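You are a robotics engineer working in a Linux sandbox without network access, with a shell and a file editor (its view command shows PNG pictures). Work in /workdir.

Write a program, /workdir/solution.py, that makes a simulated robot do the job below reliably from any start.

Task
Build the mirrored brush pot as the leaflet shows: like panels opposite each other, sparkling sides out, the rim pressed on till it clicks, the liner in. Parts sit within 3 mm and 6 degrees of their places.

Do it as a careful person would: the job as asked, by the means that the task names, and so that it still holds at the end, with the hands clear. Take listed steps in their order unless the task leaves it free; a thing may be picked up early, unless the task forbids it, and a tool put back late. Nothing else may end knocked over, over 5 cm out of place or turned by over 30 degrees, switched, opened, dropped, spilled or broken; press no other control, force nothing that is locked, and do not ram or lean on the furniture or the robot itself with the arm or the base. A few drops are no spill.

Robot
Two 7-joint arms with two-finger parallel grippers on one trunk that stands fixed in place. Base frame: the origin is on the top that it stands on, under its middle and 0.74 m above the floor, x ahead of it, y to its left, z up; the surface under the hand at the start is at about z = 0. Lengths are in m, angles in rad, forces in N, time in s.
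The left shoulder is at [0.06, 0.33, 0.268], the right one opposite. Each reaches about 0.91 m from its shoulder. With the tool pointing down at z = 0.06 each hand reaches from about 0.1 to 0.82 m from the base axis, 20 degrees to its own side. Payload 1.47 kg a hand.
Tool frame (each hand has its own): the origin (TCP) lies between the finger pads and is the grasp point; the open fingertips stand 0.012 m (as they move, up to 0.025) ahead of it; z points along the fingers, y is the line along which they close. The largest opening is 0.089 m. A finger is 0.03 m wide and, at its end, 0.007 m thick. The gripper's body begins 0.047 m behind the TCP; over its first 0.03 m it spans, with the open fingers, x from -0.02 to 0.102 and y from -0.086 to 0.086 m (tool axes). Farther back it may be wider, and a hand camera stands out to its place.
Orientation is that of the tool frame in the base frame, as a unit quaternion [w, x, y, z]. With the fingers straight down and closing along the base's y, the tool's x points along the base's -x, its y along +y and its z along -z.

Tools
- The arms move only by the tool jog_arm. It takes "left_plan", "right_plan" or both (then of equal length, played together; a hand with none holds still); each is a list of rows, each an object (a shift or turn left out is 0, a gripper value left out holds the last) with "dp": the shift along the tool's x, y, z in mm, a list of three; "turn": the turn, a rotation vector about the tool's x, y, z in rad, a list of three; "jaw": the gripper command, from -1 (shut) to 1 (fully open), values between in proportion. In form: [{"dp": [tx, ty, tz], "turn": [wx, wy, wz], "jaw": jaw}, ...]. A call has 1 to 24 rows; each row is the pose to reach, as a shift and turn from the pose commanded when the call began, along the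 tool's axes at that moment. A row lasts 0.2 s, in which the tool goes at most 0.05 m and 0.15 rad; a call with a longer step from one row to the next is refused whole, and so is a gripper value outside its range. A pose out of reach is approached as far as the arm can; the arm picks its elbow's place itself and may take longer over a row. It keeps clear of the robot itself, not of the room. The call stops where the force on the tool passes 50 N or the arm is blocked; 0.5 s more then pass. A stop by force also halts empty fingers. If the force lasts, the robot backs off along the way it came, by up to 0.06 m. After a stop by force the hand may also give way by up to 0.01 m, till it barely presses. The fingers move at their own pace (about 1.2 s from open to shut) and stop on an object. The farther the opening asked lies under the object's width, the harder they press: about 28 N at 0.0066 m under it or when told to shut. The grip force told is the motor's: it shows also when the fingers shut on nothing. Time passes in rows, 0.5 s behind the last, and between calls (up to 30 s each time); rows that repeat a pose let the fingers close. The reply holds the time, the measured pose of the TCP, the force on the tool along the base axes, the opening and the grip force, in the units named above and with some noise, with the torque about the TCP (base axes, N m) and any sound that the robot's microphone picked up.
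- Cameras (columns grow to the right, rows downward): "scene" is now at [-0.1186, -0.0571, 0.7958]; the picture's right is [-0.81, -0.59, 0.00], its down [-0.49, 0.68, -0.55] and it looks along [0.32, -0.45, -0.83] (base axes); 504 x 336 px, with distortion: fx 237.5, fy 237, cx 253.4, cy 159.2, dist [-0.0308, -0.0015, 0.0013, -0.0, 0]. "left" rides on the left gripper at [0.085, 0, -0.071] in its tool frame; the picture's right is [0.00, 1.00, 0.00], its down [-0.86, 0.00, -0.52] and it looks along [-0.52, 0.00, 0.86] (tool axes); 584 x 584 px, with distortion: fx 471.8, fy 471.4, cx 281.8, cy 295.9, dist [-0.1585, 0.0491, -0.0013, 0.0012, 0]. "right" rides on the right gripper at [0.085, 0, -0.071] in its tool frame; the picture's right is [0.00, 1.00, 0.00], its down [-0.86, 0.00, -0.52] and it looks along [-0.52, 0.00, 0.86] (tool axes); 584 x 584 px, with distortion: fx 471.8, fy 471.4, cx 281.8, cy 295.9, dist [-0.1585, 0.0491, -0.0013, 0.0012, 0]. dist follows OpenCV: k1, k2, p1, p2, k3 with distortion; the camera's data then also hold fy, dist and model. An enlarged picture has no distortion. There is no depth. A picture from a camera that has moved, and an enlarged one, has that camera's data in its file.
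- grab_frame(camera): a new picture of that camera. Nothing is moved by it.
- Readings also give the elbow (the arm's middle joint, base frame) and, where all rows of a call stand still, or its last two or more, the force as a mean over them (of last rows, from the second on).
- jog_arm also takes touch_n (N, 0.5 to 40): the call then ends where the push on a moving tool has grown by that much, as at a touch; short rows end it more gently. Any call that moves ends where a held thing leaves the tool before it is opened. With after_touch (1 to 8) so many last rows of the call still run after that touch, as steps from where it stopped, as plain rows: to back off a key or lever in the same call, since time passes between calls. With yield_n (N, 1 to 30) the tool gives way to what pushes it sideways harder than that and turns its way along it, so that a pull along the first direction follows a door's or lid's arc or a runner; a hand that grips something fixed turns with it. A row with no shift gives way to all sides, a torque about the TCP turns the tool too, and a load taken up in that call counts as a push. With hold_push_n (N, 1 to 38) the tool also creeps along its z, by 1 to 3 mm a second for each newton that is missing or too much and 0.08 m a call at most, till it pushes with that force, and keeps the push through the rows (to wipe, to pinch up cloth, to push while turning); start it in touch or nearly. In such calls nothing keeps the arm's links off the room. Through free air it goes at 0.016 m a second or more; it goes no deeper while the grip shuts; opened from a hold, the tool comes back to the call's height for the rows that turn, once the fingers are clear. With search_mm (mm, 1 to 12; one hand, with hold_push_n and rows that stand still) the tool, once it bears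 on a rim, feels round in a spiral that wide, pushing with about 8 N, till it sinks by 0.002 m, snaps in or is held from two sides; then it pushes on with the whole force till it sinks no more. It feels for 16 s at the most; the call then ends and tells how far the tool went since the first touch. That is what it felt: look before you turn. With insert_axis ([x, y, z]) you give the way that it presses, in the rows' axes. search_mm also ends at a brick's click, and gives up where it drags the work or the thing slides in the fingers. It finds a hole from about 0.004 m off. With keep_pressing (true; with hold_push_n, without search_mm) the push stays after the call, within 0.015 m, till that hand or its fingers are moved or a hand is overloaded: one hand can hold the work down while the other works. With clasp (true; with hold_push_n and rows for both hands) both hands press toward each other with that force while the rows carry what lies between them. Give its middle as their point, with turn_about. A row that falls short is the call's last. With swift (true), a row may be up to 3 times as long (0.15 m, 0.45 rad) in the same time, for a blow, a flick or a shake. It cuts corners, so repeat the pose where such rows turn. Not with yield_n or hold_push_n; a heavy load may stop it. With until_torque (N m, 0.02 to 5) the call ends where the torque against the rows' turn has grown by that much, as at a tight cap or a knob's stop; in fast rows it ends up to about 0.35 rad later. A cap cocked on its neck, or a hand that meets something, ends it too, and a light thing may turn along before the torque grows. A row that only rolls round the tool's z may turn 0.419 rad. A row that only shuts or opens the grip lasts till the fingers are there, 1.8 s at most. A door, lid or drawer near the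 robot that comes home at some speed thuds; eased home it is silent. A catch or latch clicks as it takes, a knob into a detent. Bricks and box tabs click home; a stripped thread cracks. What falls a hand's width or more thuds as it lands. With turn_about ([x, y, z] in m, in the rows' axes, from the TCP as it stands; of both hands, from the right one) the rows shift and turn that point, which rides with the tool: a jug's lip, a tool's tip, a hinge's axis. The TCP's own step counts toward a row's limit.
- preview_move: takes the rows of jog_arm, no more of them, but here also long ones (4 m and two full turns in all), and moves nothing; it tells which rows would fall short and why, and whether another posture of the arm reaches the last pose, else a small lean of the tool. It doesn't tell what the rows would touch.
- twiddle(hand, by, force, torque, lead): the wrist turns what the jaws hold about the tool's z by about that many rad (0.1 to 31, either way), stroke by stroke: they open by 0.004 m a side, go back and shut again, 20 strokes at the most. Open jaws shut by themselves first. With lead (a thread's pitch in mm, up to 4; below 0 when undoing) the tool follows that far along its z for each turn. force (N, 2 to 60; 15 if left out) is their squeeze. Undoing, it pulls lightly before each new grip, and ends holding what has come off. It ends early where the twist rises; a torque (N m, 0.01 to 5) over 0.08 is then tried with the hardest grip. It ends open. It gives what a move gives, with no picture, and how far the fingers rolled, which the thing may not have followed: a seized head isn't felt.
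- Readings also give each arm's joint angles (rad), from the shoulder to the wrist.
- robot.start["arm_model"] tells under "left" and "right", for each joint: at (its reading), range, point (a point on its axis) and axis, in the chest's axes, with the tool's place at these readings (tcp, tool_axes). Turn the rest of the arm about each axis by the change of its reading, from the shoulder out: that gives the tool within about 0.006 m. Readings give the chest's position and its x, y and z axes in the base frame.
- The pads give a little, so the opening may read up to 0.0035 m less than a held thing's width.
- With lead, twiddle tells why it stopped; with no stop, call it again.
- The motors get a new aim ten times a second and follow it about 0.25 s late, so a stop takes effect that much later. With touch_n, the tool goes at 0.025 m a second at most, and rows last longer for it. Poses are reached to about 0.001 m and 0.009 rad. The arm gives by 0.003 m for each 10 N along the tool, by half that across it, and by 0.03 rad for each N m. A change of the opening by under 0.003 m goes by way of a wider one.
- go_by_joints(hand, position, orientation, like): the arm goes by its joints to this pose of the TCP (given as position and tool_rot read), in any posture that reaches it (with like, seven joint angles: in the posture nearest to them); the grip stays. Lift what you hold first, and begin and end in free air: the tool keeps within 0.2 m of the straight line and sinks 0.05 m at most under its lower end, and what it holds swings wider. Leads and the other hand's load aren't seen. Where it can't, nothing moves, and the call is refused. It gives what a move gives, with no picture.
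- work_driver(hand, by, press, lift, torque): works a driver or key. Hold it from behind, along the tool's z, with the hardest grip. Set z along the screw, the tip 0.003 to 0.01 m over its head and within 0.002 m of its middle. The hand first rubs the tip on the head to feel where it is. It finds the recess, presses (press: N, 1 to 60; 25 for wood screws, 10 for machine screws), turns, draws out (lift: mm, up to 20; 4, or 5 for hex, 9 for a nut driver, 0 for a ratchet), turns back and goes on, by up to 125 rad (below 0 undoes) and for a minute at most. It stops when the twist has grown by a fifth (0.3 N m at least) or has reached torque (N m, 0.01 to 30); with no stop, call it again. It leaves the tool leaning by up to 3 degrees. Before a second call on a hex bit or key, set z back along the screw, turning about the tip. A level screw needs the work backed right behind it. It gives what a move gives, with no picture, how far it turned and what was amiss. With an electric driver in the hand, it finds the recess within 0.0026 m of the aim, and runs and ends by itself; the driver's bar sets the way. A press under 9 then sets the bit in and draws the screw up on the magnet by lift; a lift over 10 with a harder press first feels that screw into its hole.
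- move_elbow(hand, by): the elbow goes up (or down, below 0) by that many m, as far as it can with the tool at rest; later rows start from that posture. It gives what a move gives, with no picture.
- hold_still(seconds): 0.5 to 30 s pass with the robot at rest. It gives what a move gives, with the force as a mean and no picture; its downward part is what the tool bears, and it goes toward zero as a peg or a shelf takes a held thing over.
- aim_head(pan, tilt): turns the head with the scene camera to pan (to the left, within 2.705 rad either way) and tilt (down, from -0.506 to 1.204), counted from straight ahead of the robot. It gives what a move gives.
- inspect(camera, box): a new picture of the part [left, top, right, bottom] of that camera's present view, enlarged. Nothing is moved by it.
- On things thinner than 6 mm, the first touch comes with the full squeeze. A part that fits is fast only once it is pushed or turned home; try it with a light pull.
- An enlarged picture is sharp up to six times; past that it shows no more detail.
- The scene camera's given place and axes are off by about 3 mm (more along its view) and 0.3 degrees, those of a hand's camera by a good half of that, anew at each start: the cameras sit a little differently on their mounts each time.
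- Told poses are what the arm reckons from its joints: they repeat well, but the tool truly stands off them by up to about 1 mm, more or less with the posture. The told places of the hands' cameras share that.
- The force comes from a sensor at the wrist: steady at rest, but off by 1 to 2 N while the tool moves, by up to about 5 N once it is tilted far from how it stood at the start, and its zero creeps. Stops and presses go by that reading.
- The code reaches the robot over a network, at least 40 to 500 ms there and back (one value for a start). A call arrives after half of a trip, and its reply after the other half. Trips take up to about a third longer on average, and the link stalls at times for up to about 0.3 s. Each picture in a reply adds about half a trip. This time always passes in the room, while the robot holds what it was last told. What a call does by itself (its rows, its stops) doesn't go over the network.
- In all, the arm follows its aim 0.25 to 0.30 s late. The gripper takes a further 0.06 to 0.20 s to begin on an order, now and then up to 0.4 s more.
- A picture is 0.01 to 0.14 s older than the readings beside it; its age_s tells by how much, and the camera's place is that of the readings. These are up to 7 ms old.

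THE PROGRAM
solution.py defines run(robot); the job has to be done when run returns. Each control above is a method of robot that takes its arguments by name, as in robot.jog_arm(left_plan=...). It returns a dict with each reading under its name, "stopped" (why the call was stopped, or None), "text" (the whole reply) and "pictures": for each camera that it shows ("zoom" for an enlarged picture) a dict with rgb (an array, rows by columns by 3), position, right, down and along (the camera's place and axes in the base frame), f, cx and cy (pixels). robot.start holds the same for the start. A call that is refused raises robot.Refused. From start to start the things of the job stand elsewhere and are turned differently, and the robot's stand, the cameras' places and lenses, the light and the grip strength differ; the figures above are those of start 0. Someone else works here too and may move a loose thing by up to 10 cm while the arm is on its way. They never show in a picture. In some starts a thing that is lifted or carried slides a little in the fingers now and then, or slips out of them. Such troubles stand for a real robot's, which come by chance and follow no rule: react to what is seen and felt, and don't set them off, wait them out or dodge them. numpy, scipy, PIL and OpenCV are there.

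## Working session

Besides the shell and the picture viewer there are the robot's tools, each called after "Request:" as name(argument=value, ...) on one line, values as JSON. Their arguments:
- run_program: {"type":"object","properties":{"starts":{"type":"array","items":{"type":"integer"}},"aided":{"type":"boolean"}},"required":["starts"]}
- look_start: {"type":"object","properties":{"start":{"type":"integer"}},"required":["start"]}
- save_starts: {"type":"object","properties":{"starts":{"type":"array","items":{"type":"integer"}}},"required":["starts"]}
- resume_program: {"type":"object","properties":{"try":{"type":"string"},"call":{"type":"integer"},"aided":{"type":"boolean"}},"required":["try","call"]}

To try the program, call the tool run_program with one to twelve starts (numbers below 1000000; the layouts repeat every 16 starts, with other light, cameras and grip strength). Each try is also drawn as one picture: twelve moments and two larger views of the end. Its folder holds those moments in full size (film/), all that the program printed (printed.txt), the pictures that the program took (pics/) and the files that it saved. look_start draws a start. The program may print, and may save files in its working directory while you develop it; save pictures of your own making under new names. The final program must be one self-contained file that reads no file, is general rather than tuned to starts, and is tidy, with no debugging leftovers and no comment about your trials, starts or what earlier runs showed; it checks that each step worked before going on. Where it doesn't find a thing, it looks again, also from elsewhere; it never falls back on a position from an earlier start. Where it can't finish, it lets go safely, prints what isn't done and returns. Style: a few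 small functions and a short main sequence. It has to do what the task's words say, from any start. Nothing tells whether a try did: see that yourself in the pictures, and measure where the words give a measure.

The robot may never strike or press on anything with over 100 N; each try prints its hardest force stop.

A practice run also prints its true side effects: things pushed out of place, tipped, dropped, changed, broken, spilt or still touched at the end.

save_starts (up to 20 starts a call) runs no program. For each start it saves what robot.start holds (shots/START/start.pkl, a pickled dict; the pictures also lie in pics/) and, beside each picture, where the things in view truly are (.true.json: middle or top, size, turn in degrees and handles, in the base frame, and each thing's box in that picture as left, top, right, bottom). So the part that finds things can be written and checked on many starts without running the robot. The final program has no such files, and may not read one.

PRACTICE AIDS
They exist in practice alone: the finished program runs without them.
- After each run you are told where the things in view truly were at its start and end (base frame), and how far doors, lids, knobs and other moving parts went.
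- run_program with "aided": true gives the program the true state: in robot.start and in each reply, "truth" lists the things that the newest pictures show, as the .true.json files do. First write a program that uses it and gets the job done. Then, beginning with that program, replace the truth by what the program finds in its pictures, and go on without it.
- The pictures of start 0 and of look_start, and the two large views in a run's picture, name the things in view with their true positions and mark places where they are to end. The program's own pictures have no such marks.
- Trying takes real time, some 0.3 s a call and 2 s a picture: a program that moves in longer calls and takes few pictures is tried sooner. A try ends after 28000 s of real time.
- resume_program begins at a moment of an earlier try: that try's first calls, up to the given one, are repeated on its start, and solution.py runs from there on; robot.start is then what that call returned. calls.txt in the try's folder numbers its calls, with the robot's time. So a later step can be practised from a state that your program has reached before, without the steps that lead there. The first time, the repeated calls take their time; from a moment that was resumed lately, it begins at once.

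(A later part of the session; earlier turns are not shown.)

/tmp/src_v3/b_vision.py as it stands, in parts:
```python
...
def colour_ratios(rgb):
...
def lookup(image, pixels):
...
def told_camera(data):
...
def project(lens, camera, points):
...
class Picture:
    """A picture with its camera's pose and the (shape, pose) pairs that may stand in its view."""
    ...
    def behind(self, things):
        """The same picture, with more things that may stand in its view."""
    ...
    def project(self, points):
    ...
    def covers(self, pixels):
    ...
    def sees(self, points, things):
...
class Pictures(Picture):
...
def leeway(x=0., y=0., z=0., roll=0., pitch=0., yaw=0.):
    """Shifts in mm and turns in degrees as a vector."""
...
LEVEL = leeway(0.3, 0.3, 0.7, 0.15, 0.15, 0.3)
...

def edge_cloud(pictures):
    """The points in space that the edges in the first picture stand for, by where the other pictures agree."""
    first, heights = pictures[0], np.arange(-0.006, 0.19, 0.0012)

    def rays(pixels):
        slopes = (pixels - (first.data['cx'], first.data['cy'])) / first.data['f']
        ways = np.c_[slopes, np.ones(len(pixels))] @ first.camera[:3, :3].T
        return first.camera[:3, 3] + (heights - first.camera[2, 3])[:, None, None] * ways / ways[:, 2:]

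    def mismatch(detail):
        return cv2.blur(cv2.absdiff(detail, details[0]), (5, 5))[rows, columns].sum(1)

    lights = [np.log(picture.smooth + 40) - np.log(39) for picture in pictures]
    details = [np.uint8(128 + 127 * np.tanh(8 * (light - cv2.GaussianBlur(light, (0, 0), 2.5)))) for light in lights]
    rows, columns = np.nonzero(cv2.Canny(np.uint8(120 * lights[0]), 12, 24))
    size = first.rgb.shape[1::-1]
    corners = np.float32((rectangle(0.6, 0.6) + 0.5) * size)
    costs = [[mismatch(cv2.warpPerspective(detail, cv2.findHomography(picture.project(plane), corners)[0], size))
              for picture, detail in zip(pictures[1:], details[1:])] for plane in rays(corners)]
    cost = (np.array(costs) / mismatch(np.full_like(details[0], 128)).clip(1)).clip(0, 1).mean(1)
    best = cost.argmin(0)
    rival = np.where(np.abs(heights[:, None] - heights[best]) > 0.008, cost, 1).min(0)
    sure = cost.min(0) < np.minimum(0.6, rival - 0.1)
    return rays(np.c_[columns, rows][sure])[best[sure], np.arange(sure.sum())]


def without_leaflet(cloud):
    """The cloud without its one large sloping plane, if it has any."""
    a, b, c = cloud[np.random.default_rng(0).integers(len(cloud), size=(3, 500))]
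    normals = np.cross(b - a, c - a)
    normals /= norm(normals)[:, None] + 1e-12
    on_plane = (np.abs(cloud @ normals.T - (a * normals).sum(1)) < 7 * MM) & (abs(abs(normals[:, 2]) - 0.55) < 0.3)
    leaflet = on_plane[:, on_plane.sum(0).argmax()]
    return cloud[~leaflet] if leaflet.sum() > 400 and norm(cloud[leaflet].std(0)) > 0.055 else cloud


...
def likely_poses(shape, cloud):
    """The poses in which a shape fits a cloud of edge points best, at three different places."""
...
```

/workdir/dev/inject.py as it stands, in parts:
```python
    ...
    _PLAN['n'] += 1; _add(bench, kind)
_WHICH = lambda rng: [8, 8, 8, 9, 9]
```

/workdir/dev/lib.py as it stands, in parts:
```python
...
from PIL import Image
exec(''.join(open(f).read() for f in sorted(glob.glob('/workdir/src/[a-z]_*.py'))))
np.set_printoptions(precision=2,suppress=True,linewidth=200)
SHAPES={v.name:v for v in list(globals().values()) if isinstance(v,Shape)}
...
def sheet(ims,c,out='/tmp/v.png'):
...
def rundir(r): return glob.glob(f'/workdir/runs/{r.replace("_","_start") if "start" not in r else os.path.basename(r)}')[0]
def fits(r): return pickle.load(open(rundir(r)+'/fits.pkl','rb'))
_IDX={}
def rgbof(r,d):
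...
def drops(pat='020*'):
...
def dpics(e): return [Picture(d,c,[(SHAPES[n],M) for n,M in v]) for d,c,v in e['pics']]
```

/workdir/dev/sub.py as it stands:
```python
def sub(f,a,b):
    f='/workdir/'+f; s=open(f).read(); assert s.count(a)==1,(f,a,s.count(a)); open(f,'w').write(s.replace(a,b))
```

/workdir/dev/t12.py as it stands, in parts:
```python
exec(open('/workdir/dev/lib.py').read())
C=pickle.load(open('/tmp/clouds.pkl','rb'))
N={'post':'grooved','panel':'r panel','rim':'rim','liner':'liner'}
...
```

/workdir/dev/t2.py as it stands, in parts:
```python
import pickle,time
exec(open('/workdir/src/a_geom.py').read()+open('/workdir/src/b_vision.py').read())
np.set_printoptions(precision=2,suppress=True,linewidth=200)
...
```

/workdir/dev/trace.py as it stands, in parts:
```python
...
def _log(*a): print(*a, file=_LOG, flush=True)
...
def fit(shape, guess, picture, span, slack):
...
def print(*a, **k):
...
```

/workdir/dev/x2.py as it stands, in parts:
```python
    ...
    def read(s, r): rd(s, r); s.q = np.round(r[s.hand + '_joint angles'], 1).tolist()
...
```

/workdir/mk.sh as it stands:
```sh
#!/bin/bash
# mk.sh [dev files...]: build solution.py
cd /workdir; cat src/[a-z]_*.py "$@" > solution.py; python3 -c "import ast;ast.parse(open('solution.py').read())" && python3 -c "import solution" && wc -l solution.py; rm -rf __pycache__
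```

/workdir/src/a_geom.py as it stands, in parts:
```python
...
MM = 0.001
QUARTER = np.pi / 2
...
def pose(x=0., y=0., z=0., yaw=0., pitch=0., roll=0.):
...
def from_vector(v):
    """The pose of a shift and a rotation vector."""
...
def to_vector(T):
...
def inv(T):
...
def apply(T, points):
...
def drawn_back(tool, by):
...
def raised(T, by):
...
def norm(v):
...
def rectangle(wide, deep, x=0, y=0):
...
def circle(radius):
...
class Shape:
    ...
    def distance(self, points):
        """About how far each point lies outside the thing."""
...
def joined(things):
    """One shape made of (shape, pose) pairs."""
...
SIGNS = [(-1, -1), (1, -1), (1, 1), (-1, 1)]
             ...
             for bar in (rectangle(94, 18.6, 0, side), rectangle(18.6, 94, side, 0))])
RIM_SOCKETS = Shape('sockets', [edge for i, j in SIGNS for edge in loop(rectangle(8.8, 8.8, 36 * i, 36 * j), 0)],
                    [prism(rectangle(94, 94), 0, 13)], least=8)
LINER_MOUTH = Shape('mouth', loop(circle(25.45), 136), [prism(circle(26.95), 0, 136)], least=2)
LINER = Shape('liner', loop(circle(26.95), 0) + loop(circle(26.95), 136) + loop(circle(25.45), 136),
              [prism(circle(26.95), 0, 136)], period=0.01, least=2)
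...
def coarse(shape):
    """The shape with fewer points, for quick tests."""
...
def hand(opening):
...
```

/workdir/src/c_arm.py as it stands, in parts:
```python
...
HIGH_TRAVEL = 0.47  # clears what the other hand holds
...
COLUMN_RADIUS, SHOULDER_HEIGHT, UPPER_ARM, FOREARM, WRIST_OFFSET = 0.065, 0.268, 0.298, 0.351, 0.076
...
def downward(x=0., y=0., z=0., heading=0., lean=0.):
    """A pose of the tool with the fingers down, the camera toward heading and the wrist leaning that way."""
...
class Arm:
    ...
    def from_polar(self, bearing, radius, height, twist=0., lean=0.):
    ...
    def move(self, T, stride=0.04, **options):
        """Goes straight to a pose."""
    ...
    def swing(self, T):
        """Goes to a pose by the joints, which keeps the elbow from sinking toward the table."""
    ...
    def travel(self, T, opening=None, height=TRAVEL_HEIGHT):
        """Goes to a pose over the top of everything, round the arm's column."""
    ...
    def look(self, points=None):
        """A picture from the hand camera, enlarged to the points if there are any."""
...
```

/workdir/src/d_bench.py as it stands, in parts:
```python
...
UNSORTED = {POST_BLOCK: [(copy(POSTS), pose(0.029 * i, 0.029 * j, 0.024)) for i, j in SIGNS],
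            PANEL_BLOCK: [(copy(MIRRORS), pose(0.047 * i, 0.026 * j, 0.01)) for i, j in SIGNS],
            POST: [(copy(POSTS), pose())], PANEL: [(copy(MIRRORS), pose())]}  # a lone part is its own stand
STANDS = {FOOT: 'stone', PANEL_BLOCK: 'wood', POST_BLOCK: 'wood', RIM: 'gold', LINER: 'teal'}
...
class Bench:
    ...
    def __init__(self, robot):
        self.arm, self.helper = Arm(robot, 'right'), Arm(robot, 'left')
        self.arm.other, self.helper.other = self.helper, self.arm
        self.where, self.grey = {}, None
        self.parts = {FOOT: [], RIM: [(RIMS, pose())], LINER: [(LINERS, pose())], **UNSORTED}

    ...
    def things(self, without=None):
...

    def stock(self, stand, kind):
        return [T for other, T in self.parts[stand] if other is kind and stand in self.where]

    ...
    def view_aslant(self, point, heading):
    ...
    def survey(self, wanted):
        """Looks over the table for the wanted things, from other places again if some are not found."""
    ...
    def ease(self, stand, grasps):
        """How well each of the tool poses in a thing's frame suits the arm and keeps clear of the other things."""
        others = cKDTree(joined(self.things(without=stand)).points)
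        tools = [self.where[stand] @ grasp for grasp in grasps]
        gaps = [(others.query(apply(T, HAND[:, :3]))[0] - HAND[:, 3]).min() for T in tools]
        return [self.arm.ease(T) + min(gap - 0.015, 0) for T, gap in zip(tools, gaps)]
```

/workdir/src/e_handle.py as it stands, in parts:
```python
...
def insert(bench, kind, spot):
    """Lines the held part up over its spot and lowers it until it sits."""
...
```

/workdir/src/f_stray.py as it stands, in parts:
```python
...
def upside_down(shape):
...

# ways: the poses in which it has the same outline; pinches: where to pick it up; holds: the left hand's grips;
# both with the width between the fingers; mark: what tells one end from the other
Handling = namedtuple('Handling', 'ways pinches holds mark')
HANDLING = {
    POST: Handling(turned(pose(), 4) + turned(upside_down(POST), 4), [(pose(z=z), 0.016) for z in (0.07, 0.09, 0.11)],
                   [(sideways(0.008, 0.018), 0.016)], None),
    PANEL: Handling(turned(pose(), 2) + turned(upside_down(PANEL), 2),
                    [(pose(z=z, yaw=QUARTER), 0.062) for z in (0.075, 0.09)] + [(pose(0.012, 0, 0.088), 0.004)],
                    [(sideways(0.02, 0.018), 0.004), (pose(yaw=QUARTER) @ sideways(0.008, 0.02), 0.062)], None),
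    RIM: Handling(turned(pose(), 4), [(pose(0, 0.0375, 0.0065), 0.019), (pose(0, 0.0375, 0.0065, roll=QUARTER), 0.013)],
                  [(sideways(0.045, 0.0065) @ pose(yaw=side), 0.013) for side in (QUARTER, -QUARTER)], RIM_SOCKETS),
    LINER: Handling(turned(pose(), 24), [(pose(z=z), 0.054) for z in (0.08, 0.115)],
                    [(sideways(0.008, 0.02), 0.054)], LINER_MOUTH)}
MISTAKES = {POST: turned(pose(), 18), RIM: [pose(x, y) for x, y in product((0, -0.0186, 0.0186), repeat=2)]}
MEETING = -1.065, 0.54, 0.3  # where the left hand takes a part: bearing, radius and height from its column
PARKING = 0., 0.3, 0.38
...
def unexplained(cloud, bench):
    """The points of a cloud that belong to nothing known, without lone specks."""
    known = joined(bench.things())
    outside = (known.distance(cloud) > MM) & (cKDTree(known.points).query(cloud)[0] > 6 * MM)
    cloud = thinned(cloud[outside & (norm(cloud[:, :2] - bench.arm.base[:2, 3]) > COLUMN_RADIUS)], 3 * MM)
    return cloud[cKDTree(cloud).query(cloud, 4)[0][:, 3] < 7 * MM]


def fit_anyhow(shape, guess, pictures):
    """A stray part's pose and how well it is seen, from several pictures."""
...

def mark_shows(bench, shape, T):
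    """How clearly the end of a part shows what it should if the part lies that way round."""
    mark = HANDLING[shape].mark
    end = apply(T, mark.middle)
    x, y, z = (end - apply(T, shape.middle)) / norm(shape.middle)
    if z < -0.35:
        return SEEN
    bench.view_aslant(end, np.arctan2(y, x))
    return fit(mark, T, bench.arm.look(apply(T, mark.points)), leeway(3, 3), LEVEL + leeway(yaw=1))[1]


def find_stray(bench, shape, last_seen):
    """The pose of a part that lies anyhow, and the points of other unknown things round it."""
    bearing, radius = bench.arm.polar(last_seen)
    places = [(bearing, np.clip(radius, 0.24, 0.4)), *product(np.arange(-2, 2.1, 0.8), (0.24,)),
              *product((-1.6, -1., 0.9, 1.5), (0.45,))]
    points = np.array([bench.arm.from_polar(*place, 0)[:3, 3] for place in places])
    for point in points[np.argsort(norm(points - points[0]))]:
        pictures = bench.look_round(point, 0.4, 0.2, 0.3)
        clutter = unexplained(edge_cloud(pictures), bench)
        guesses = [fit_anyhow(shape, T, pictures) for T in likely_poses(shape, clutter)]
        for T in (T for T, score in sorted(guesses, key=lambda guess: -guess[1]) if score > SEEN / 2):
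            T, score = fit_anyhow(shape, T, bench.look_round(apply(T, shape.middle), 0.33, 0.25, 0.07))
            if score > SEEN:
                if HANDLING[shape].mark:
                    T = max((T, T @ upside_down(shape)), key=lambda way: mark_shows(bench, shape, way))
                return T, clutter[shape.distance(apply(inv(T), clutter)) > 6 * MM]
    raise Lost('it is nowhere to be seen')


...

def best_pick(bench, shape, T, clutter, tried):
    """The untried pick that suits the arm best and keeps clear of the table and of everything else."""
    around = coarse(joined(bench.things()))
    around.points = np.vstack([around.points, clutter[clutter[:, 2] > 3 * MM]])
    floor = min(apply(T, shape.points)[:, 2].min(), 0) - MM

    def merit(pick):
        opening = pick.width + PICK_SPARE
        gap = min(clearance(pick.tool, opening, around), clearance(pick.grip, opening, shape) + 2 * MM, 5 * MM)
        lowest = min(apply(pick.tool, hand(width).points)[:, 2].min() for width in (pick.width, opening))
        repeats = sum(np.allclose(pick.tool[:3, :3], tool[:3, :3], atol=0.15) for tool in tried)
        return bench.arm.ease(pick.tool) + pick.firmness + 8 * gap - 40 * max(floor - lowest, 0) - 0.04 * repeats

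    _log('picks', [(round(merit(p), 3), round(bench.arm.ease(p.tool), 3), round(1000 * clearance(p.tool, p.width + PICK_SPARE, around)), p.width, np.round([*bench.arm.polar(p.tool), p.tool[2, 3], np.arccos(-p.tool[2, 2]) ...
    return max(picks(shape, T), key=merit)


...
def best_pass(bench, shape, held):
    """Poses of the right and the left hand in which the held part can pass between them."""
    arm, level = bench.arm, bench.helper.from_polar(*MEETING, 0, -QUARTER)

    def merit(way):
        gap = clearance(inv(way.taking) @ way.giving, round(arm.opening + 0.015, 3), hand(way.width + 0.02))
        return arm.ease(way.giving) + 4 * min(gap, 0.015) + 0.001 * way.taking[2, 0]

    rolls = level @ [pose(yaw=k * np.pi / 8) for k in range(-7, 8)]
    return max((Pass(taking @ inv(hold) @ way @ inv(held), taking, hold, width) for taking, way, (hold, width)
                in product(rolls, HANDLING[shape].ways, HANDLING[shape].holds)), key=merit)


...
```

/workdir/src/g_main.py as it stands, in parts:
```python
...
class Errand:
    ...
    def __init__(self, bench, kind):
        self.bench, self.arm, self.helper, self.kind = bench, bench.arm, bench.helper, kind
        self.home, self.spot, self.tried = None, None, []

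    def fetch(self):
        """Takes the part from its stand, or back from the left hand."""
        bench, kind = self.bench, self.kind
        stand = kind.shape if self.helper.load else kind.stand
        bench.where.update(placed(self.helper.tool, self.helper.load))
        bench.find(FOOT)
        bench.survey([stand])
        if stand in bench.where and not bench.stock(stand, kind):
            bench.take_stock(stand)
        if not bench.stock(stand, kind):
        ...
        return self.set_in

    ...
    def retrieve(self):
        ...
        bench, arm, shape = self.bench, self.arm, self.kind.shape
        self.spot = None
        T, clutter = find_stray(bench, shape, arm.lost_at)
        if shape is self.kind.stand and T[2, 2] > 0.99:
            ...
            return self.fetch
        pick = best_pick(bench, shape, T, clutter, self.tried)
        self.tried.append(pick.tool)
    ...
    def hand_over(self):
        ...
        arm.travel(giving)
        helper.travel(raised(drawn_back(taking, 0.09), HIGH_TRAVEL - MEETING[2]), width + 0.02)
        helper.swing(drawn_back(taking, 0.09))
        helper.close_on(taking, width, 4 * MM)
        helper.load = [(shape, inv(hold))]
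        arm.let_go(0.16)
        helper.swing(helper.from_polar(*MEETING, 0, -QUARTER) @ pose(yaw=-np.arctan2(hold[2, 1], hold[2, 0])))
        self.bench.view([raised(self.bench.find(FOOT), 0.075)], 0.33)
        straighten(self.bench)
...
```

```bash
cd /workdir && cat > /tmp/ed.py <<'EOF'
exec(open('/workdir/dev/sub.py').read())
f='src/a_geom.py'
s=open('/workdir/'+f).read()
a=s.index("RIM_SOCKETS ="); b=s.index("LINER_MOUTH =")
s=s[:a]+"GEMS = MM * np.array([(x, y, 14) for i, j in SIGNS for x, y in rectangle(4, 4, 36 * i, 36 * j)])\n"+s[b:]
open('/workdir/'+f,'w').write(s)

f='src/f_stray.py'
sub(f,"""the left hand's grips;
# both with the width between the fingers; mark: what tells one end from the other
Handling = namedtuple('Handling', 'ways pinches holds mark')""","""the left hand's grips;
# both with the width between the fingers
Handling = namedtuple('Handling', 'ways pinches holds')""")
sub(f,"0.016)], None),","0.016)]),"); sub(f,"0.062)], None),","0.062)]),"); sub(f,", RIM_SOCKETS),","),"); sub(f,", LINER_MOUTH)}",")}")
sub(f,"-1.065, 0.54, 0.3 ","-1.065, 0.58, 0.3 "); sub(f,"range(-7, 8)","range(-6, 7)")
s=open('/workdir/'+f).read()
a=s.index("def mark_shows"); b=s.index("def find_stray")
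s=s[:a]+'''def top_shows(bench, shape, T):
    """Above 0 if the liner's mouth or the rim's gems are seen where that pose has them, below 0 if they are not."""
    x, y, z = T[:3, 2]
    if z < -0.35:
        return 0
    bench.view_aslant(apply(T, 2 * shape.middle), np.arctan2(y, x) + QUARTER * (z > 0.8))  # from aside: no glare
    picture = bench.arm.look(apply(T, shape.points[shape.points[:, 2] > shape.top - MM]))
    if shape is LINER:
        return fit(LINER_MOUTH, T, picture, leeway(3, 3), LEVEL)[1] - 0.6
    yellowness = lookup(colour_ratios(picture.rgb) - bench.grey, picture.project(apply(T, GEMS))[None])[0, :, 1]
    _log('gems', yellowness * 100, picture.sees(apply(T, GEMS), bench.things()).sum())
    return (0.18 - yellowness.clip(0, 0.4)) @ picture.sees(apply(T, GEMS), bench.things())


'''+s[b:]
open('/workdir/'+f,'w').write(s)
sub(f,'''    """The pose of a part that lies anyhow, and the points of other unknown things round it."""''','''    """The pose of a part that lies anyhow. Other unknown things round it are noted as clutter."""''')
sub(f,'''                if HANDLING[shape].mark:
                    T = max((T, T @ upside_down(shape)), key=lambda way: mark_shows(bench, shape, way))
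                return T, clutter[shape.distance(apply(inv(T), clutter)) > 6 * MM]
''','''                bench.clutter = clutter[(shape.distance(apply(inv(T), clutter)) > 7 * MM) & (clutter[:, 2] > 3 * MM)]
                ways = T, T @ upside_down(shape)
                return max(ways, key=lambda way: top_shows(bench, shape, way)) if shape in STANDS else T
''')
sub(f,"def best_pick(bench, shape, T, clutter, tried)","def best_pick(bench, shape, T, tried)")
sub(f,'''    around = coarse(joined(bench.things()))
    around.points = np.vstack([around.points, clutter[clutter[:, 2] > 3 * MM]])
''','''    around = coarse(bench.obstacles())
''')
f='src/d_bench.py'
sub(f,"self.where, self.grey = {}, None","self.where, self.grey, self.clutter = {}, None, np.empty((0, 3))")
sub(f,'''    def stock(self''','''    def obstacles(self, without=None):
        shape = joined(self.things(without))
        shape.points = np.vstack([shape.points, self.clutter])
        return shape

    def stock(self''')
sub(f,"cKDTree(joined(self.things(without=stand)).points)","cKDTree(self.obstacles(without=stand).points)")
f='src/g_main.py'
sub(f,"T, clutter = find_stray","T = find_stray"); sub(f,"T, clutter, self.tried","T, self.tried")
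sub(f,"self.home, self.spot, self.tried = None, None, []","self.home, self.spot, self.astray, self.tried = None, None, False, []")
sub(f,"        bench.survey([stand])\n","        if stand in UNSORTED or not self.astray:  # the survey takes a thing for upright\n            bench.survey([stand])\n")
sub(f,"        self.spot = None\n        T =","        self.spot, self.astray = None, True\n        T =")
sub(f,'''        helper.travel(raised(drawn_back(taking, 0.09), HIGH_TRAVEL - MEETING[2]), width + 0.02)
        helper.swing(drawn_back(taking, 0.09))
''','''        level = helper.from_polar(*MEETING, 0, -QUARTER)
        for T in drawn_back(level, 0.1), drawn_back(taking, 0.1):
            helper.move(T, opening=width + 0.02)
''')
sub(f,'''        helper.swing(helper.from_polar(*MEETING, 0, -QUARTER) @ pose(yaw=-np.arctan2(hold[2, 1], hold[2, 0])))
''','''        for T in level, level @ pose(yaw=-np.arctan2(hold[2, 1], hold[2, 0])):
            helper.move(T)
''')
sub('dev/inject.py',"[8, 8, 8, 9, 9]","[8, 8, 9, 9]")
EOF
python3 /tmp/ed.py; ./mk.sh dev/trace.py dev/inject.py
python3 - <<'EOF'
exec(open('/workdir/dev/lib.py').read())
# path of the left hand from park to the meeting: nearest approach of its body to the meeting point
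base=pose(.06,.33); fp=lambda b,r,z,t=0,l=0: base@pose(yaw=b)@downward(r,0,z,t,l)
A=fp(*PARKING); L=fp(*MEETING,0,-QUARTER); B=drawn_back(L,.1); v=to_vector(inv(A)@B)
for u in np.linspace(0,1,11):
    T=A@from_vector(v*u); P=apply(T,hand(.08).points); print(u.round(1),T[:3,3],apply(inv(L),P)[:,2].max().round(3),P[:,2].min().round(3))
EOF
python3 dev/show.py 3 0.6 026_49:106r,107,108,109,110,111; ./lg.sh 026_49 'fit#1(0[0-9]|1[0-9]) '
```

```text
1358 solution.py
0.0 [0.36 0.33 0.38] -0.356 0.364
0.1 [0.35 0.29 0.37] -0.33 0.351
0.2 [0.35 0.25 0.36] -0.302 0.338
0.3 [0.34 0.2  0.36] -0.276 0.327
0.4 [0.33 0.16 0.35] -0.253 0.317
0.5 [0.33 0.12 0.34] -0.225 0.308
0.6 [0.32 0.08 0.33] -0.196 0.301
0.7 [0.31 0.04 0.32] -0.167 0.295
0.8 [ 0.31 -0.01  0.32] -0.139 0.287
0.9 [ 0.3  -0.05  0.31] -0.112 0.27
1.0 [ 0.29 -0.09  0.3 ] -0.084 0.255
 fit#100 locate<sits foot 0.78 [-0.6 0.1 0.1 0 0 0.1] ERR [-0.4 -0.2 1.5] yaw -0.2 tilt 0/0.1
 fit#101 sits<sits_after_all panel 0.17 [0.5 0.1 -3.6 -0.6 0.2 -0.9] ERR [-43.6 177.1 -0.1] yaw -116.2 tilt 32/0.6
 fit#102 locate<sits panel block 0.67 [0 -0.1 -0.8 0 0 0.1] ERR [0.5 0.6 0.4] yaw -0.7 tilt 0/0.0
 fit#103 sits<sits_after_all panel 0.03 [0.3 -0.2 -2.7 1.1 0.1 -0] ERR [23.3 12.5 -14.3] yaw 0.3 tilt 32/1.1
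 fit#104 locate<sits panel block 0.90 [0.5 1.1 0.6 0 0 0.1] ERR [-0.7 0.5 1] yaw -0.7 tilt 0/0.1
 fit#105 sits<sits_after_all panel 0.15 [-0.6 -0.1 6 0.6 -0.2 0.1] ERR [21.9 13.6 -4.9] yaw 0.4 tilt 32/0.7
 fit#106 fit_anyhow<find_stray panel 0.21 [-0.5 0.9 -0.2 1 -0.2 2.6] ERR [-1.4 -31.4 29.6] yaw -95.1 tilt 4/91.4
 fit#107 fit_anyhow<find_stray panel 0.09 [-0.4 -0.2 0.7 0.3 -0.4 -0.9] ERR [-127.5 44.9 -64.7] yaw 71.2 tilt 4/90.0
 fit#108 fit_anyhow<find_stray panel 0.15 [-1.3 0.2 2.2 -0.1 -1.4 -0.1] ERR [-141.7 26.3 -56.7] yaw -8.5 tilt 4/79.8
 fit#109 fit_anyhow<find_stray panel 0.19 [-0.4 4.4 -4.5 -0.4 -2.1 7.1] ERR [1.2 -25.1 30] yaw -89.7 tilt 4/89.6
 fit#110 fit_anyhow<find_stray panel 0.14 [-0.6 -0.1 -0.1 0 -0.8 -0.6] ERR [-139 75.5 -54.4] yaw 122.7 tilt 4/102.0
 fit#111 fit_anyhow<find_stray panel 0.15 [-0.9 0.1 -0.1 -0.1 -1.8 0.3] ERR [-129.6 47.4 -58.6] yaw 69.1 tilt 4/93.3
 fit#112 fit_anyhow<find_stray panel 0.16 [1.1 0.3 -1.1 -0.9 2.1 0.4] ERR [-146.1 22.4 -57.6] yaw 160.3 tilt 4/95.1
 fit#113 fit_anyhow<find_stray panel 0.19 [0 0 0.4 0.1 0 -2.3] ERR [-207.1 369.1 -56.3] yaw -134.1 tilt 4/90.1
 fit#114 fit_anyhow<find_stray panel 0.14 [1.4 -0.3 -0.8 0.2 2.7 0] ERR [-176.4 81.4 -59.6] yaw 0.9 tilt 4/82.1
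 fit#115 fit_anyhow<find_stray panel 0.13 [-1.1 0.1 0.3 -0.2 -2 1] ERR [-150.3 80.5 -63.8] yaw 121.4 tilt 4/101.9
 fit#116 fit_anyhow<find_stray panel 0.23 [0.6 -0.3 1.6 -0.9 -0.2 5.5] ERR [-316.3 -224 -65.1] yaw 61.6 tilt 2/89.1
 fit#117 fit_anyhow<find_stray panel 0.13 [0 -0.1 0 0 -0.3 0.9] ERR [-182.7 -250.8 -68.7] yaw 151.4 tilt 2/90.0
 fit#118 fit_anyhow<find_stray panel 0.18 [0.1 0 -0.1 0.1 0.3 0.4] ERR [-270.4 -52.2 -64.7] yaw 60.8 tilt 4/89.9
 fit#119 locate<confirm panel block 0.81 [0.1 -0.3 0.5 0 0 1.2] ERR [0.3 1.7 0.5] yaw -0.8 tilt 0/0.0
```

View /tmp/v.png

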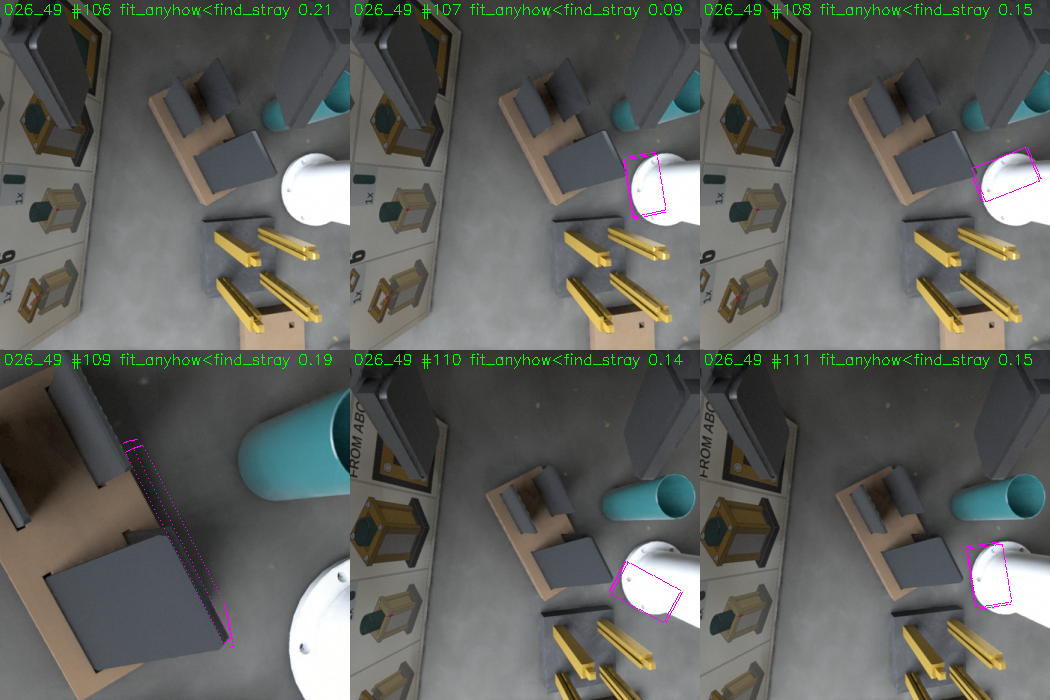

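```bash
cd /workdir && cat >> dev/lib.py <<'EOF'
def five(r,k):
    """the five look_round pictures behind fit k, the known things, the truth"""
    f=fits(r)[k]; un=lambda L:[(SHAPES[n],M) for n,M in L]
    ps=[Picture(dict(d,rgb=rgbof(r,d)),c,un(v)) for d,c,v in [(f['data'],f['camera'],f['in_view'])]+f['more']]
    d=f['data']; i=min(range(len(_IDX[r])),key=lambda i:norm(np.subtract(_IDX[r][i][1]['position'],d['position']))*1000+sum(abs(_IDX[r][i][1][k]-d[k]) for k in('f','cx','cy'))+100*abs(_IDX[r][i][1].get('age_s',0)-d.get('age_s',0)))
    fn,d0=_IDX[r][i-1]; d0=dict(d0,rgb=np.array(Image.open(fn[:-5]+'.png').convert('RGB')))
    ps.insert(0,Picture(d0,told_camera(d0)@inv(told_camera(d))@f['camera'],[]))
    class B:
        class arm: base=pose(.06,-.33)
        def things(s,without=None): return [(a,M) for a,M in un(f['in_view']) if a.name not in('finger','palm')]
    return ps,B(),d['truth'],SHAPES[f['shape'][0][0]]
EOF
cat > dev/t19.py <<'EOF'
exec(open('/workdir/dev/lib.py').read())
ims=[]
for k in 106,110:
    ps,b,tr,sh=five('026_49',k); c=edge_cloud(ps); u=unexplained(c,b)
    t=[t for t in tr if 'r panel' in t['name'] and t['tilt']>10][0]; print(len(c),len(u),t)
    im=np.clip(255*(ps[0].rgb/255)**.6,0,255).astype(np.uint8)
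    for p,z in zip(ps[0].project(u),u[:,2]): cv2.circle(im,tuple(p.round().astype(int).tolist()),1,cv2.applyColorMap(np.uint8([[255-np.clip(z/.15,0,1)*255]]),cv2.COLORMAP_JET)[0,0].tolist(),-1)
    ims.append(im[::-1,::-1])
sheet(ims,2)
EOF
python3 dev/t19.py; cat dev/t16.py | head -30
```

```text
11155 2691 {'name': 'crushed mirror panel', 'centre': [0.247, -0.368, 0.076], 'size': [0.062, 0.004, 0.108], 'yaw': -62.0, 'tilt': 32, 'foot_top_z': [0.03, 0.123]}
10231 2595 {'name': 'crushed mirror panel', 'centre': [0.247, -0.368, 0.076], 'size': [0.062, 0.004, 0.108], 'yaw': -62.0, 'tilt': 32, 'foot_top_z': [0.03, 0.123]}
exec(open('/workdir/dev/lib.py').read())
import types
r,k=sys.argv[1].split(':'); f=fits(r)[int(k)]; shape=SHAPES[f['shape'][0][0]]; T=f['T']
arm=Arm.__new__(Arm); arm.base=pose(.06,-.33)
things=[(SHAPES[n],M) for n,M in f['in_view'] if n not in('finger','palm')]
bench=types.SimpleNamespace(arm=arm,things=lambda:things)
t0=time.time(); grip,width=best_grip(bench,shape,T,np.zeros((0,3))); tool=T@grip
print(time.time()-t0,arm.polar(tool),tool[:3,3],'ease',arm.ease(tool),[(s.name,round(1000*clearance(inv(M)@tool,width+.012,s))) for s,M in things])
print([(d,round(1000*clearance(drawn_back(tool,d),width+.012,joined(things)))) for d in (0,.01,.02,.03,.04)])
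```

View /tmp/v.png

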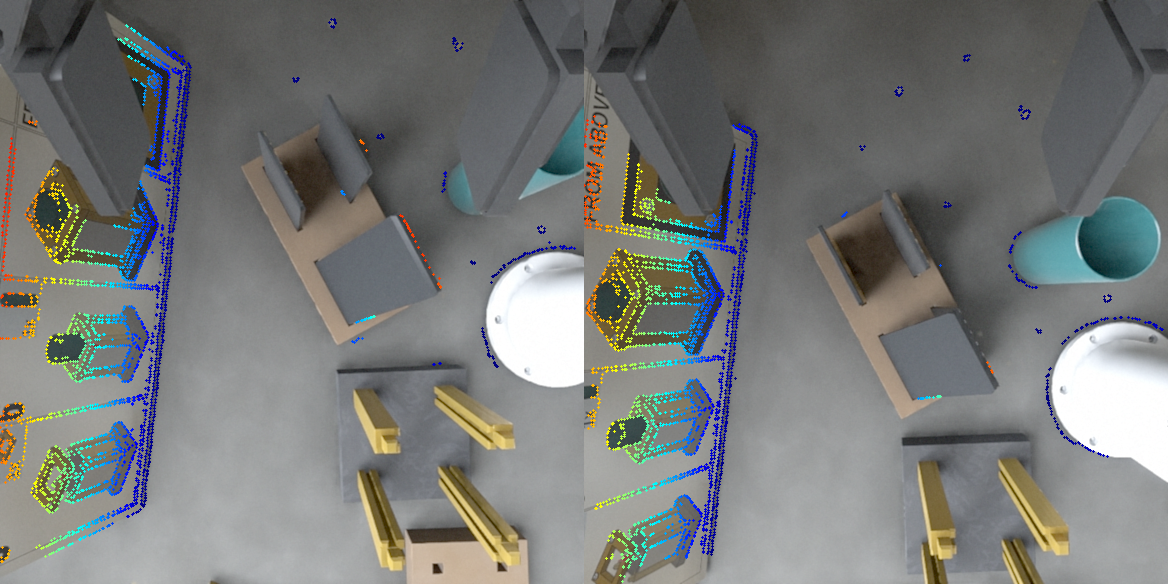

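```bash
cd /workdir && cat > dev/t19.py <<'EOF'
exec(open('/workdir/dev/lib.py').read())
ims=[]
ps,b,tr,sh=five('026_49',106); c=edge_cloud(ps); u=unexplained(c,b)
p0=ps[0]; m=p0.project(np.array([.247,-.368,.076])).astype(int); x0,y0=m-90
def crop(im): return cv2.resize(im[y0:y0+180,x0:x0+180],None,fx=2.5,fy=2.5,interpolation=cv2.INTER_CUBIC)
base=np.clip(255*(p0.rgb/255)**.6,0,255).astype(np.uint8)
L=np.log(p0.smooth+40)-np.log(39); e=cv2.Canny(np.uint8(120*L),12,24); im=base.copy(); im[e>0]=255; ims.append(crop(im)[::-1,::-1])
im=crop(base)
for p,z in zip((p0.project(c)-(x0,y0))*2.5,c[:,2]): cv2.circle(im,tuple(p.round().astype(int).tolist()),1,cv2.applyColorMap(np.uint8([[255-np.clip(z/.15,0,1)*255]]),cv2.COLORMAP_JET)[0,0].tolist(),-1)
ims.append(im[::-1,::-1])
sheet(ims,2); print([(s.name,M[:3,3]) for s,M in b.things()])
EOF
python3 dev/t19.py
```

```text
[('foot', array([ 0.21, -0.23,  0.  ])), ('post', array([ 0.24, -0.19,  0.03])), ('post', array([ 0.24, -0.26,  0.03])), ('post', array([ 0.17, -0.19,  0.03])), ('post', array([ 0.17, -0.26,  0.03])), ('panel block', array([ 0.27, -0.41,  0.  ])), ('panel', array([ 0.31, -0.44,  0.01])), ('panel', array([ 0.22, -0.38,  0.01])), ('panel', array([ 0.27, -0.46,  0.01])), ('post block', array([ 0.15, -0.08, -0.  ])), ('rim', array([ 0.36, -0.02, -0.  ])), ('liner', array([ 0.14, -0.46, -0.  ]))]
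```

View /tmp/v.png

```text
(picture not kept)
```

```bash
cd /workdir && cat > dev/t20.py <<'EOF'
exec(open('/workdir/dev/lib.py').read())
src=open('/workdir/src/b_vision.py').read(); a=src.index('def edge_cloud'); b=src.index('    best = cost.argmin')
exec(src[a:b]+'    return np.array(costs)/mismatch(np.full_like(details[0], 128)).clip(1),rows,columns,heights,mismatch(np.full_like(details[0], 128))\n')
ps,b,tr,sh=five('026_49',106); C,rows,cols,H,amp=edge_cloud(ps)
m=ps[0].project(np.array([.247,-.368,.076])).astype(int); x0,y0=m-90
for X,Y in (140,152),(200,118),(240,94),(350,287),(60,240),(240,322):
    x,y=x0+(449-X)/2.5,y0+(449-Y)/2.5; i=np.argmin(np.hypot(cols-x,rows-y)); c=C[:,:,i].clip(0,1).mean(1); k=c.argmin()
    print((X,Y),'amp',amp[i],'best',H[k].round(3),c[k].round(2),C[k,:,i],'rival',c[abs(H-H[k])>.008].min().round(2),c[abs(H-H[k])>.016].min().round(2))
print([p.rgb.mean().round() for p in ps])
EOF
python3 dev/t20.py; ls dev; sed -n 1,40p dev/t13.py
```

```text
(140, 152) amp 54 best 0.035 0.97 [1.39 0.87 1.33 1.39] rival 0.98 0.98
(200, 118) amp 42 best 0.146 0.96 [0.88 0.95 1.07 1.64] rival 0.98 0.98
(240, 94) amp 42 best 0.152 0.97 [2.88 1.   0.98 0.9 ] rival 0.98 0.98
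(350, 287) amp 61 best 0.104 0.71 [0.66 0.59 0.59 2.07] rival 0.91 0.93
(60, 240) amp 148 best 0.002 0.6 [0.23 1.37 1.11 0.16] rival 0.71 0.71
(240, 322) amp 115 best 0.064 0.53 [0.39 0.43 0.58 0.71] rival 0.75 0.87
[np.float64(80.0), np.float64(82.0), np.float64(83.0), np.float64(71.0), np.float64(81.0)]
base.py
drop.py
e1.py
e2.py
e3.py
e4.py
elbow.py
inject.py
lib.py
sheet.py
show.py
st.py
sub.py
t1.py
t10.py
t11.py
t12.py
t13.py
t14.py
t15.py
t16.py
t17.py
t18.py
t19.py
t2.py
t20.py
t3.py
t4.py
t5.py
t6.py
t7.py
t8.py
t9.py
tools.py
trace.py
x1.py
x2.py
exec(open('/workdir/dev/lib.py').read())
ims=[]
for e in drops():
    if e['shape'] not in ('liner','rim'): continue
    P=dpics(e); t=[t for t in e['pics'][0][0]['truth'] if e['shape'] in t['name']][0]
    print(e['id'],e['shape'],t['centre'],t['tilt'])
    if e['shape']=='liner' and t['tilt']>30 or e['id'] in('49.0','50.1','51.1','52.2') and e['shape']=='rim':
        for p in P[1:]:
            u=p.project(np.array(t['centre'])).astype(int).clip(100,483)
            im=p.rgb[u[1]-100:u[1]+100,u[0]-100:u[0]+100]; ims.append(cv2.resize(np.uint8(np.clip(255*(im/np.percentile(im,99))**.7,0,255)),None,fx=1.5,fy=1.5))
sheet(ims,4)
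```

```bash
cd /workdir && cat > dev/cases.py <<'EOF'
exec(open('/workdir/dev/lib.py').read())
import types
NM={'post':'grooved','panel':'r panel','rim':'rim','liner':'liner'}
def cases():
    if os.path.exists('/tmp/cases.pkl'): return pickle.load(open('/tmp/cases.pkl','rb'))
    out=[]
    def add(id,ps,things,truth,sh):
        known=[apply(M,s.middle) for s,M in things if s.name==sh]
        tr=[t for t in truth if NM[sh] in t['name'] and all(norm(t['centre']-k)>.008 for k in known)]
        tr=[t for t in tr if ps[0].covers(ps[0].project(np.array(t['centre'])))]
        if tr: out.append(dict(id=id,pics=[({k:v for k,v in p.data.items() if k!='truth'},p.camera,[(s.name,M) for s,M in p.in_view if s.name=='finger']) for p in ps],things=[(s.name,M) for s,M in things],truth=tr,shape=sh))
    for e in drops(): add(e['id'],dpics(e),e['things'],e['pics'][0][0]['truth'],e['shape'])
    for d in sorted(glob.glob('/workdir/runs/0[23]*_start*')):
        r=os.path.basename(d)
        if int(r[:3])<25 or not os.path.exists(d+'/fits.pkl'): continue
        F=fits(r)
        for k,f in enumerate(F):
            if f['who'].startswith('fit_anyhow') and not F[k-1]['who'].startswith('fit_anyhow'):
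                ps,b,tr,sh=five(r,k); add('%s:%d'%(r.replace('start',''),k),ps,b.things(),tr,sh.name)
    pickle.dump(out,open('/tmp/cases.pkl','wb')); return out
def load(e):
    things=[(SHAPES[n],M) for n,M in e['things']]
    b=types.SimpleNamespace(arm=types.SimpleNamespace(base=pose(.06,-.33)),things=lambda without=None:things)
    return [p.behind(things) for p in dpics(e)],b,SHAPES[e['shape']]
def miss(e,T):
    sh=SHAPES[e['shape']]; c=apply(T,sh.middle); tl=np.degrees(np.arccos(min(abs(T[2,2]),1)))
    return min((round(norm(c-t['centre'])*1000),round(abs(tl-min(t['tilt'],180-t['tilt'])))) for t in e['truth'])
EOF
cat > dev/t21.py <<'EOF'
exec(open('/workdir/dev/cases.py').read())
cv2.setNumThreads(1)
src=open('/workdir/src/b_vision.py').read(); a=src.index('def edge_cloud'); b=src.index('def without_leaflet'); src=src[a:b]
old="[np.uint8(128 + 127 * np.tanh(8 * (light - cv2.GaussianBlur(light, (0, 0), 2.5)))) for light in lights]"
new="[np.uint8(128+127*np.tanh(3*cv2.GaussianBlur(p.field*(cv2.Canny(np.uint8(120*l),12,24)>0)[...,None],(0,0),1.))) for p,l in zip(pictures,lights)]"
assert old in src
exec(src.replace('edge_cloud','cloud2').replace(old,new).replace('(5, 5)','(7, 7)').replace('np.minimum(0.6, rival - 0.1)','np.minimum(0.6, rival - 0.1)'))
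def job(e):
    ps,b,sh=load(e); return e['id'],(edge_cloud(ps),cloud2(ps))
if __name__=='__main__':
    from multiprocessing import Pool
    C=cases(); print(len(C),[sum(e['shape']==n for e in C) for n in NM])
    with Pool(2) as P: pickle.dump(dict(P.map(job,C,1)),open('/tmp/clouds.pkl','wb'))
EOF
export OMP_NUM_THREADS=1; time python3 dev/t21.py
cat > dev/t22.py <<'EOF'
exec(open('/workdir/dev/cases.py').read())
CL=pickle.load(open('/tmp/clouds.pkl','rb')); ims=[]
for e in [e for e in cases() if e['shape']=='panel'][int(sys.argv[1]):int(sys.argv[2])]:
    ps,b,sh=load(e); p0=ps[0]; x0,y0=(p0.project(np.array(e['truth'][-1]['centre'])).astype(int)-100).clip(0,384)
    for c in CL[e['id']]:
        im=np.clip(255*(p0.rgb/255)**.7,0,255).astype(np.uint8)
        for p,z in zip(p0.project(c).round().astype(int),c[:,2]): im[p[1],p[0]]=cv2.applyColorMap(np.uint8([[255-np.clip(z/.15,0,1)*255]]),cv2.COLORMAP_JET)[0,0]
        im=np.ascontiguousarray(im[y0:y0+200,x0:x0+200][::-1,::-1]); cv2.putText(im,e['id'],(2,12),0,.4,(0,255,0)); ims.append(im)
sheet(ims,6)
EOF
python3 dev/t22.py 0 18
```

```text
69 [23, 15, 23, 8]
Still running in the background as job /tmp/bash_jobs.1000/18c581bf9a3a (pid 7118).
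real	4m55.378s
user	8m43.677s
sys	0m31.679s
```

View /tmp/v.png

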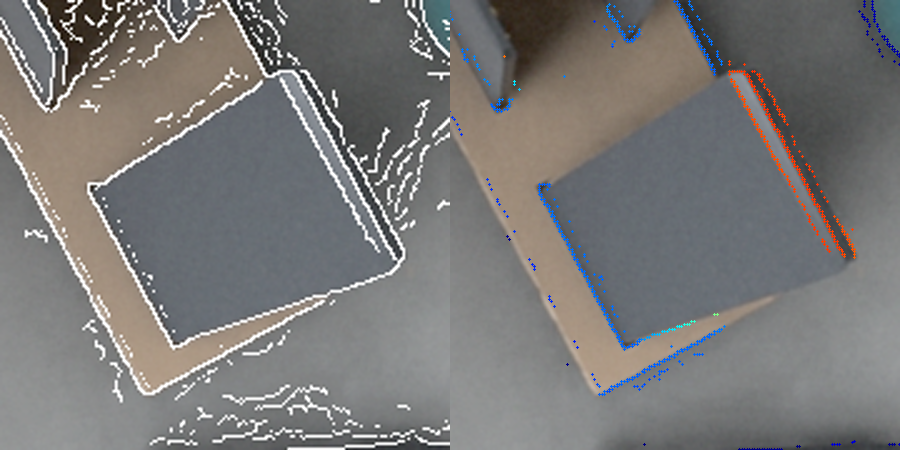

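```bash
cd /workdir && kill -- -$(cat /tmp/bash_jobs.1000/18c581bf9a3a/pid) 2>/dev/null; python3 - <<'EOF'
exec(open('/workdir/dev/sub.py').read())
sub('dev/t22.py',"for p,z in zip(p0.project(c).round().astype(int),c[:,2]): im[p[1],p[0]]=cv2.applyColorMap(np.uint8([[255-np.clip(z/.15,0,1)*255]]),cv2.COLORMAP_JET)[0,0]","p=p0.project(c).round().astype(int).T; im[p[1],p[0]]=cv2.applyColorMap(np.uint8([255-np.clip(c[:,2]/.15,0,1)*255]),cv2.COLORMAP_JET)[0]")
EOF
time python3 dev/t22.py 0 18
```

```text
real	0m3.481s
user	0m3.207s
sys	0m0.361s
```

View /tmp/v.png

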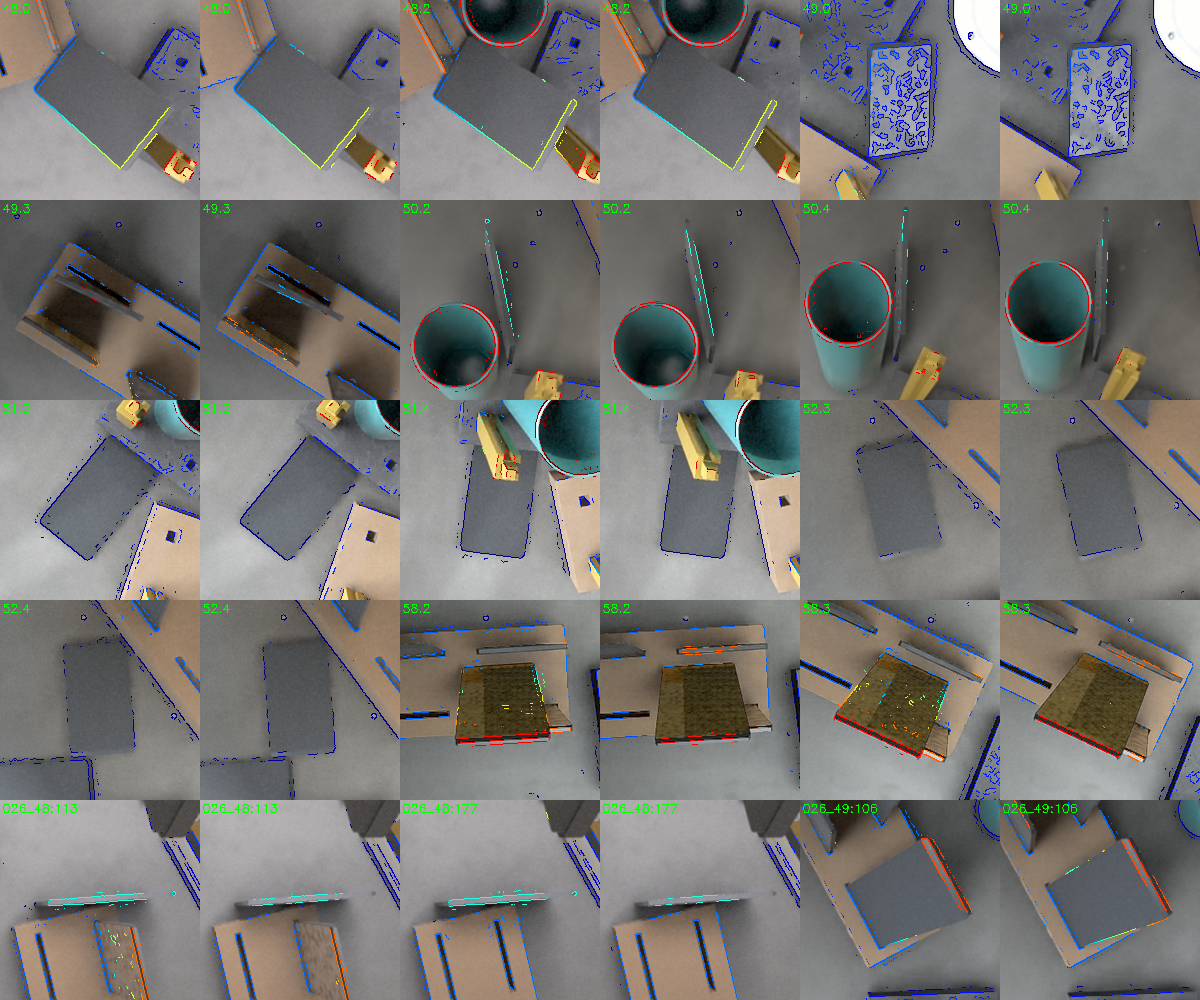

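```bash
cd /workdir && python3 - <<'EOF'
exec(open('/workdir/dev/sub.py').read())
sub('src/f_stray.py',"> COLUMN_RADIUS)], 3 * MM)","> COLUMN_RADIUS + 0.015)], 3 * MM)")
EOF
./mk.sh dev/trace.py dev/inject.py
cat > dev/t23.py <<'EOF'
exec(open('/workdir/dev/cases.py').read())
cv2.setNumThreads(1)
CL=pickle.load(open('/tmp/clouds.pkl','rb'))
def job(e):
    ps,b,sh=load(e); o=[]
    for c in (*CL[e['id']],np.vstack(CL[e['id']])):
        g=sorted([fit_anyhow(sh,T,ps) for T in likely_poses(sh,unexplained(c,b))],key=lambda g:-g[1])
        o.append([(round(float(s),2),*miss(e,T)) for T,s in g])
    print(e['id'],e['shape'],e['truth'][-1]['tilt'],o,flush=True)
from multiprocessing import Pool
with Pool(2) as P: P.map(job,cases(),1)
EOF
OMP_NUM_THREADS=1 nohup nice python3 dev/t23.py > /tmp/t23.txt 2>&1 &
```

```text
1358 solution.py
```

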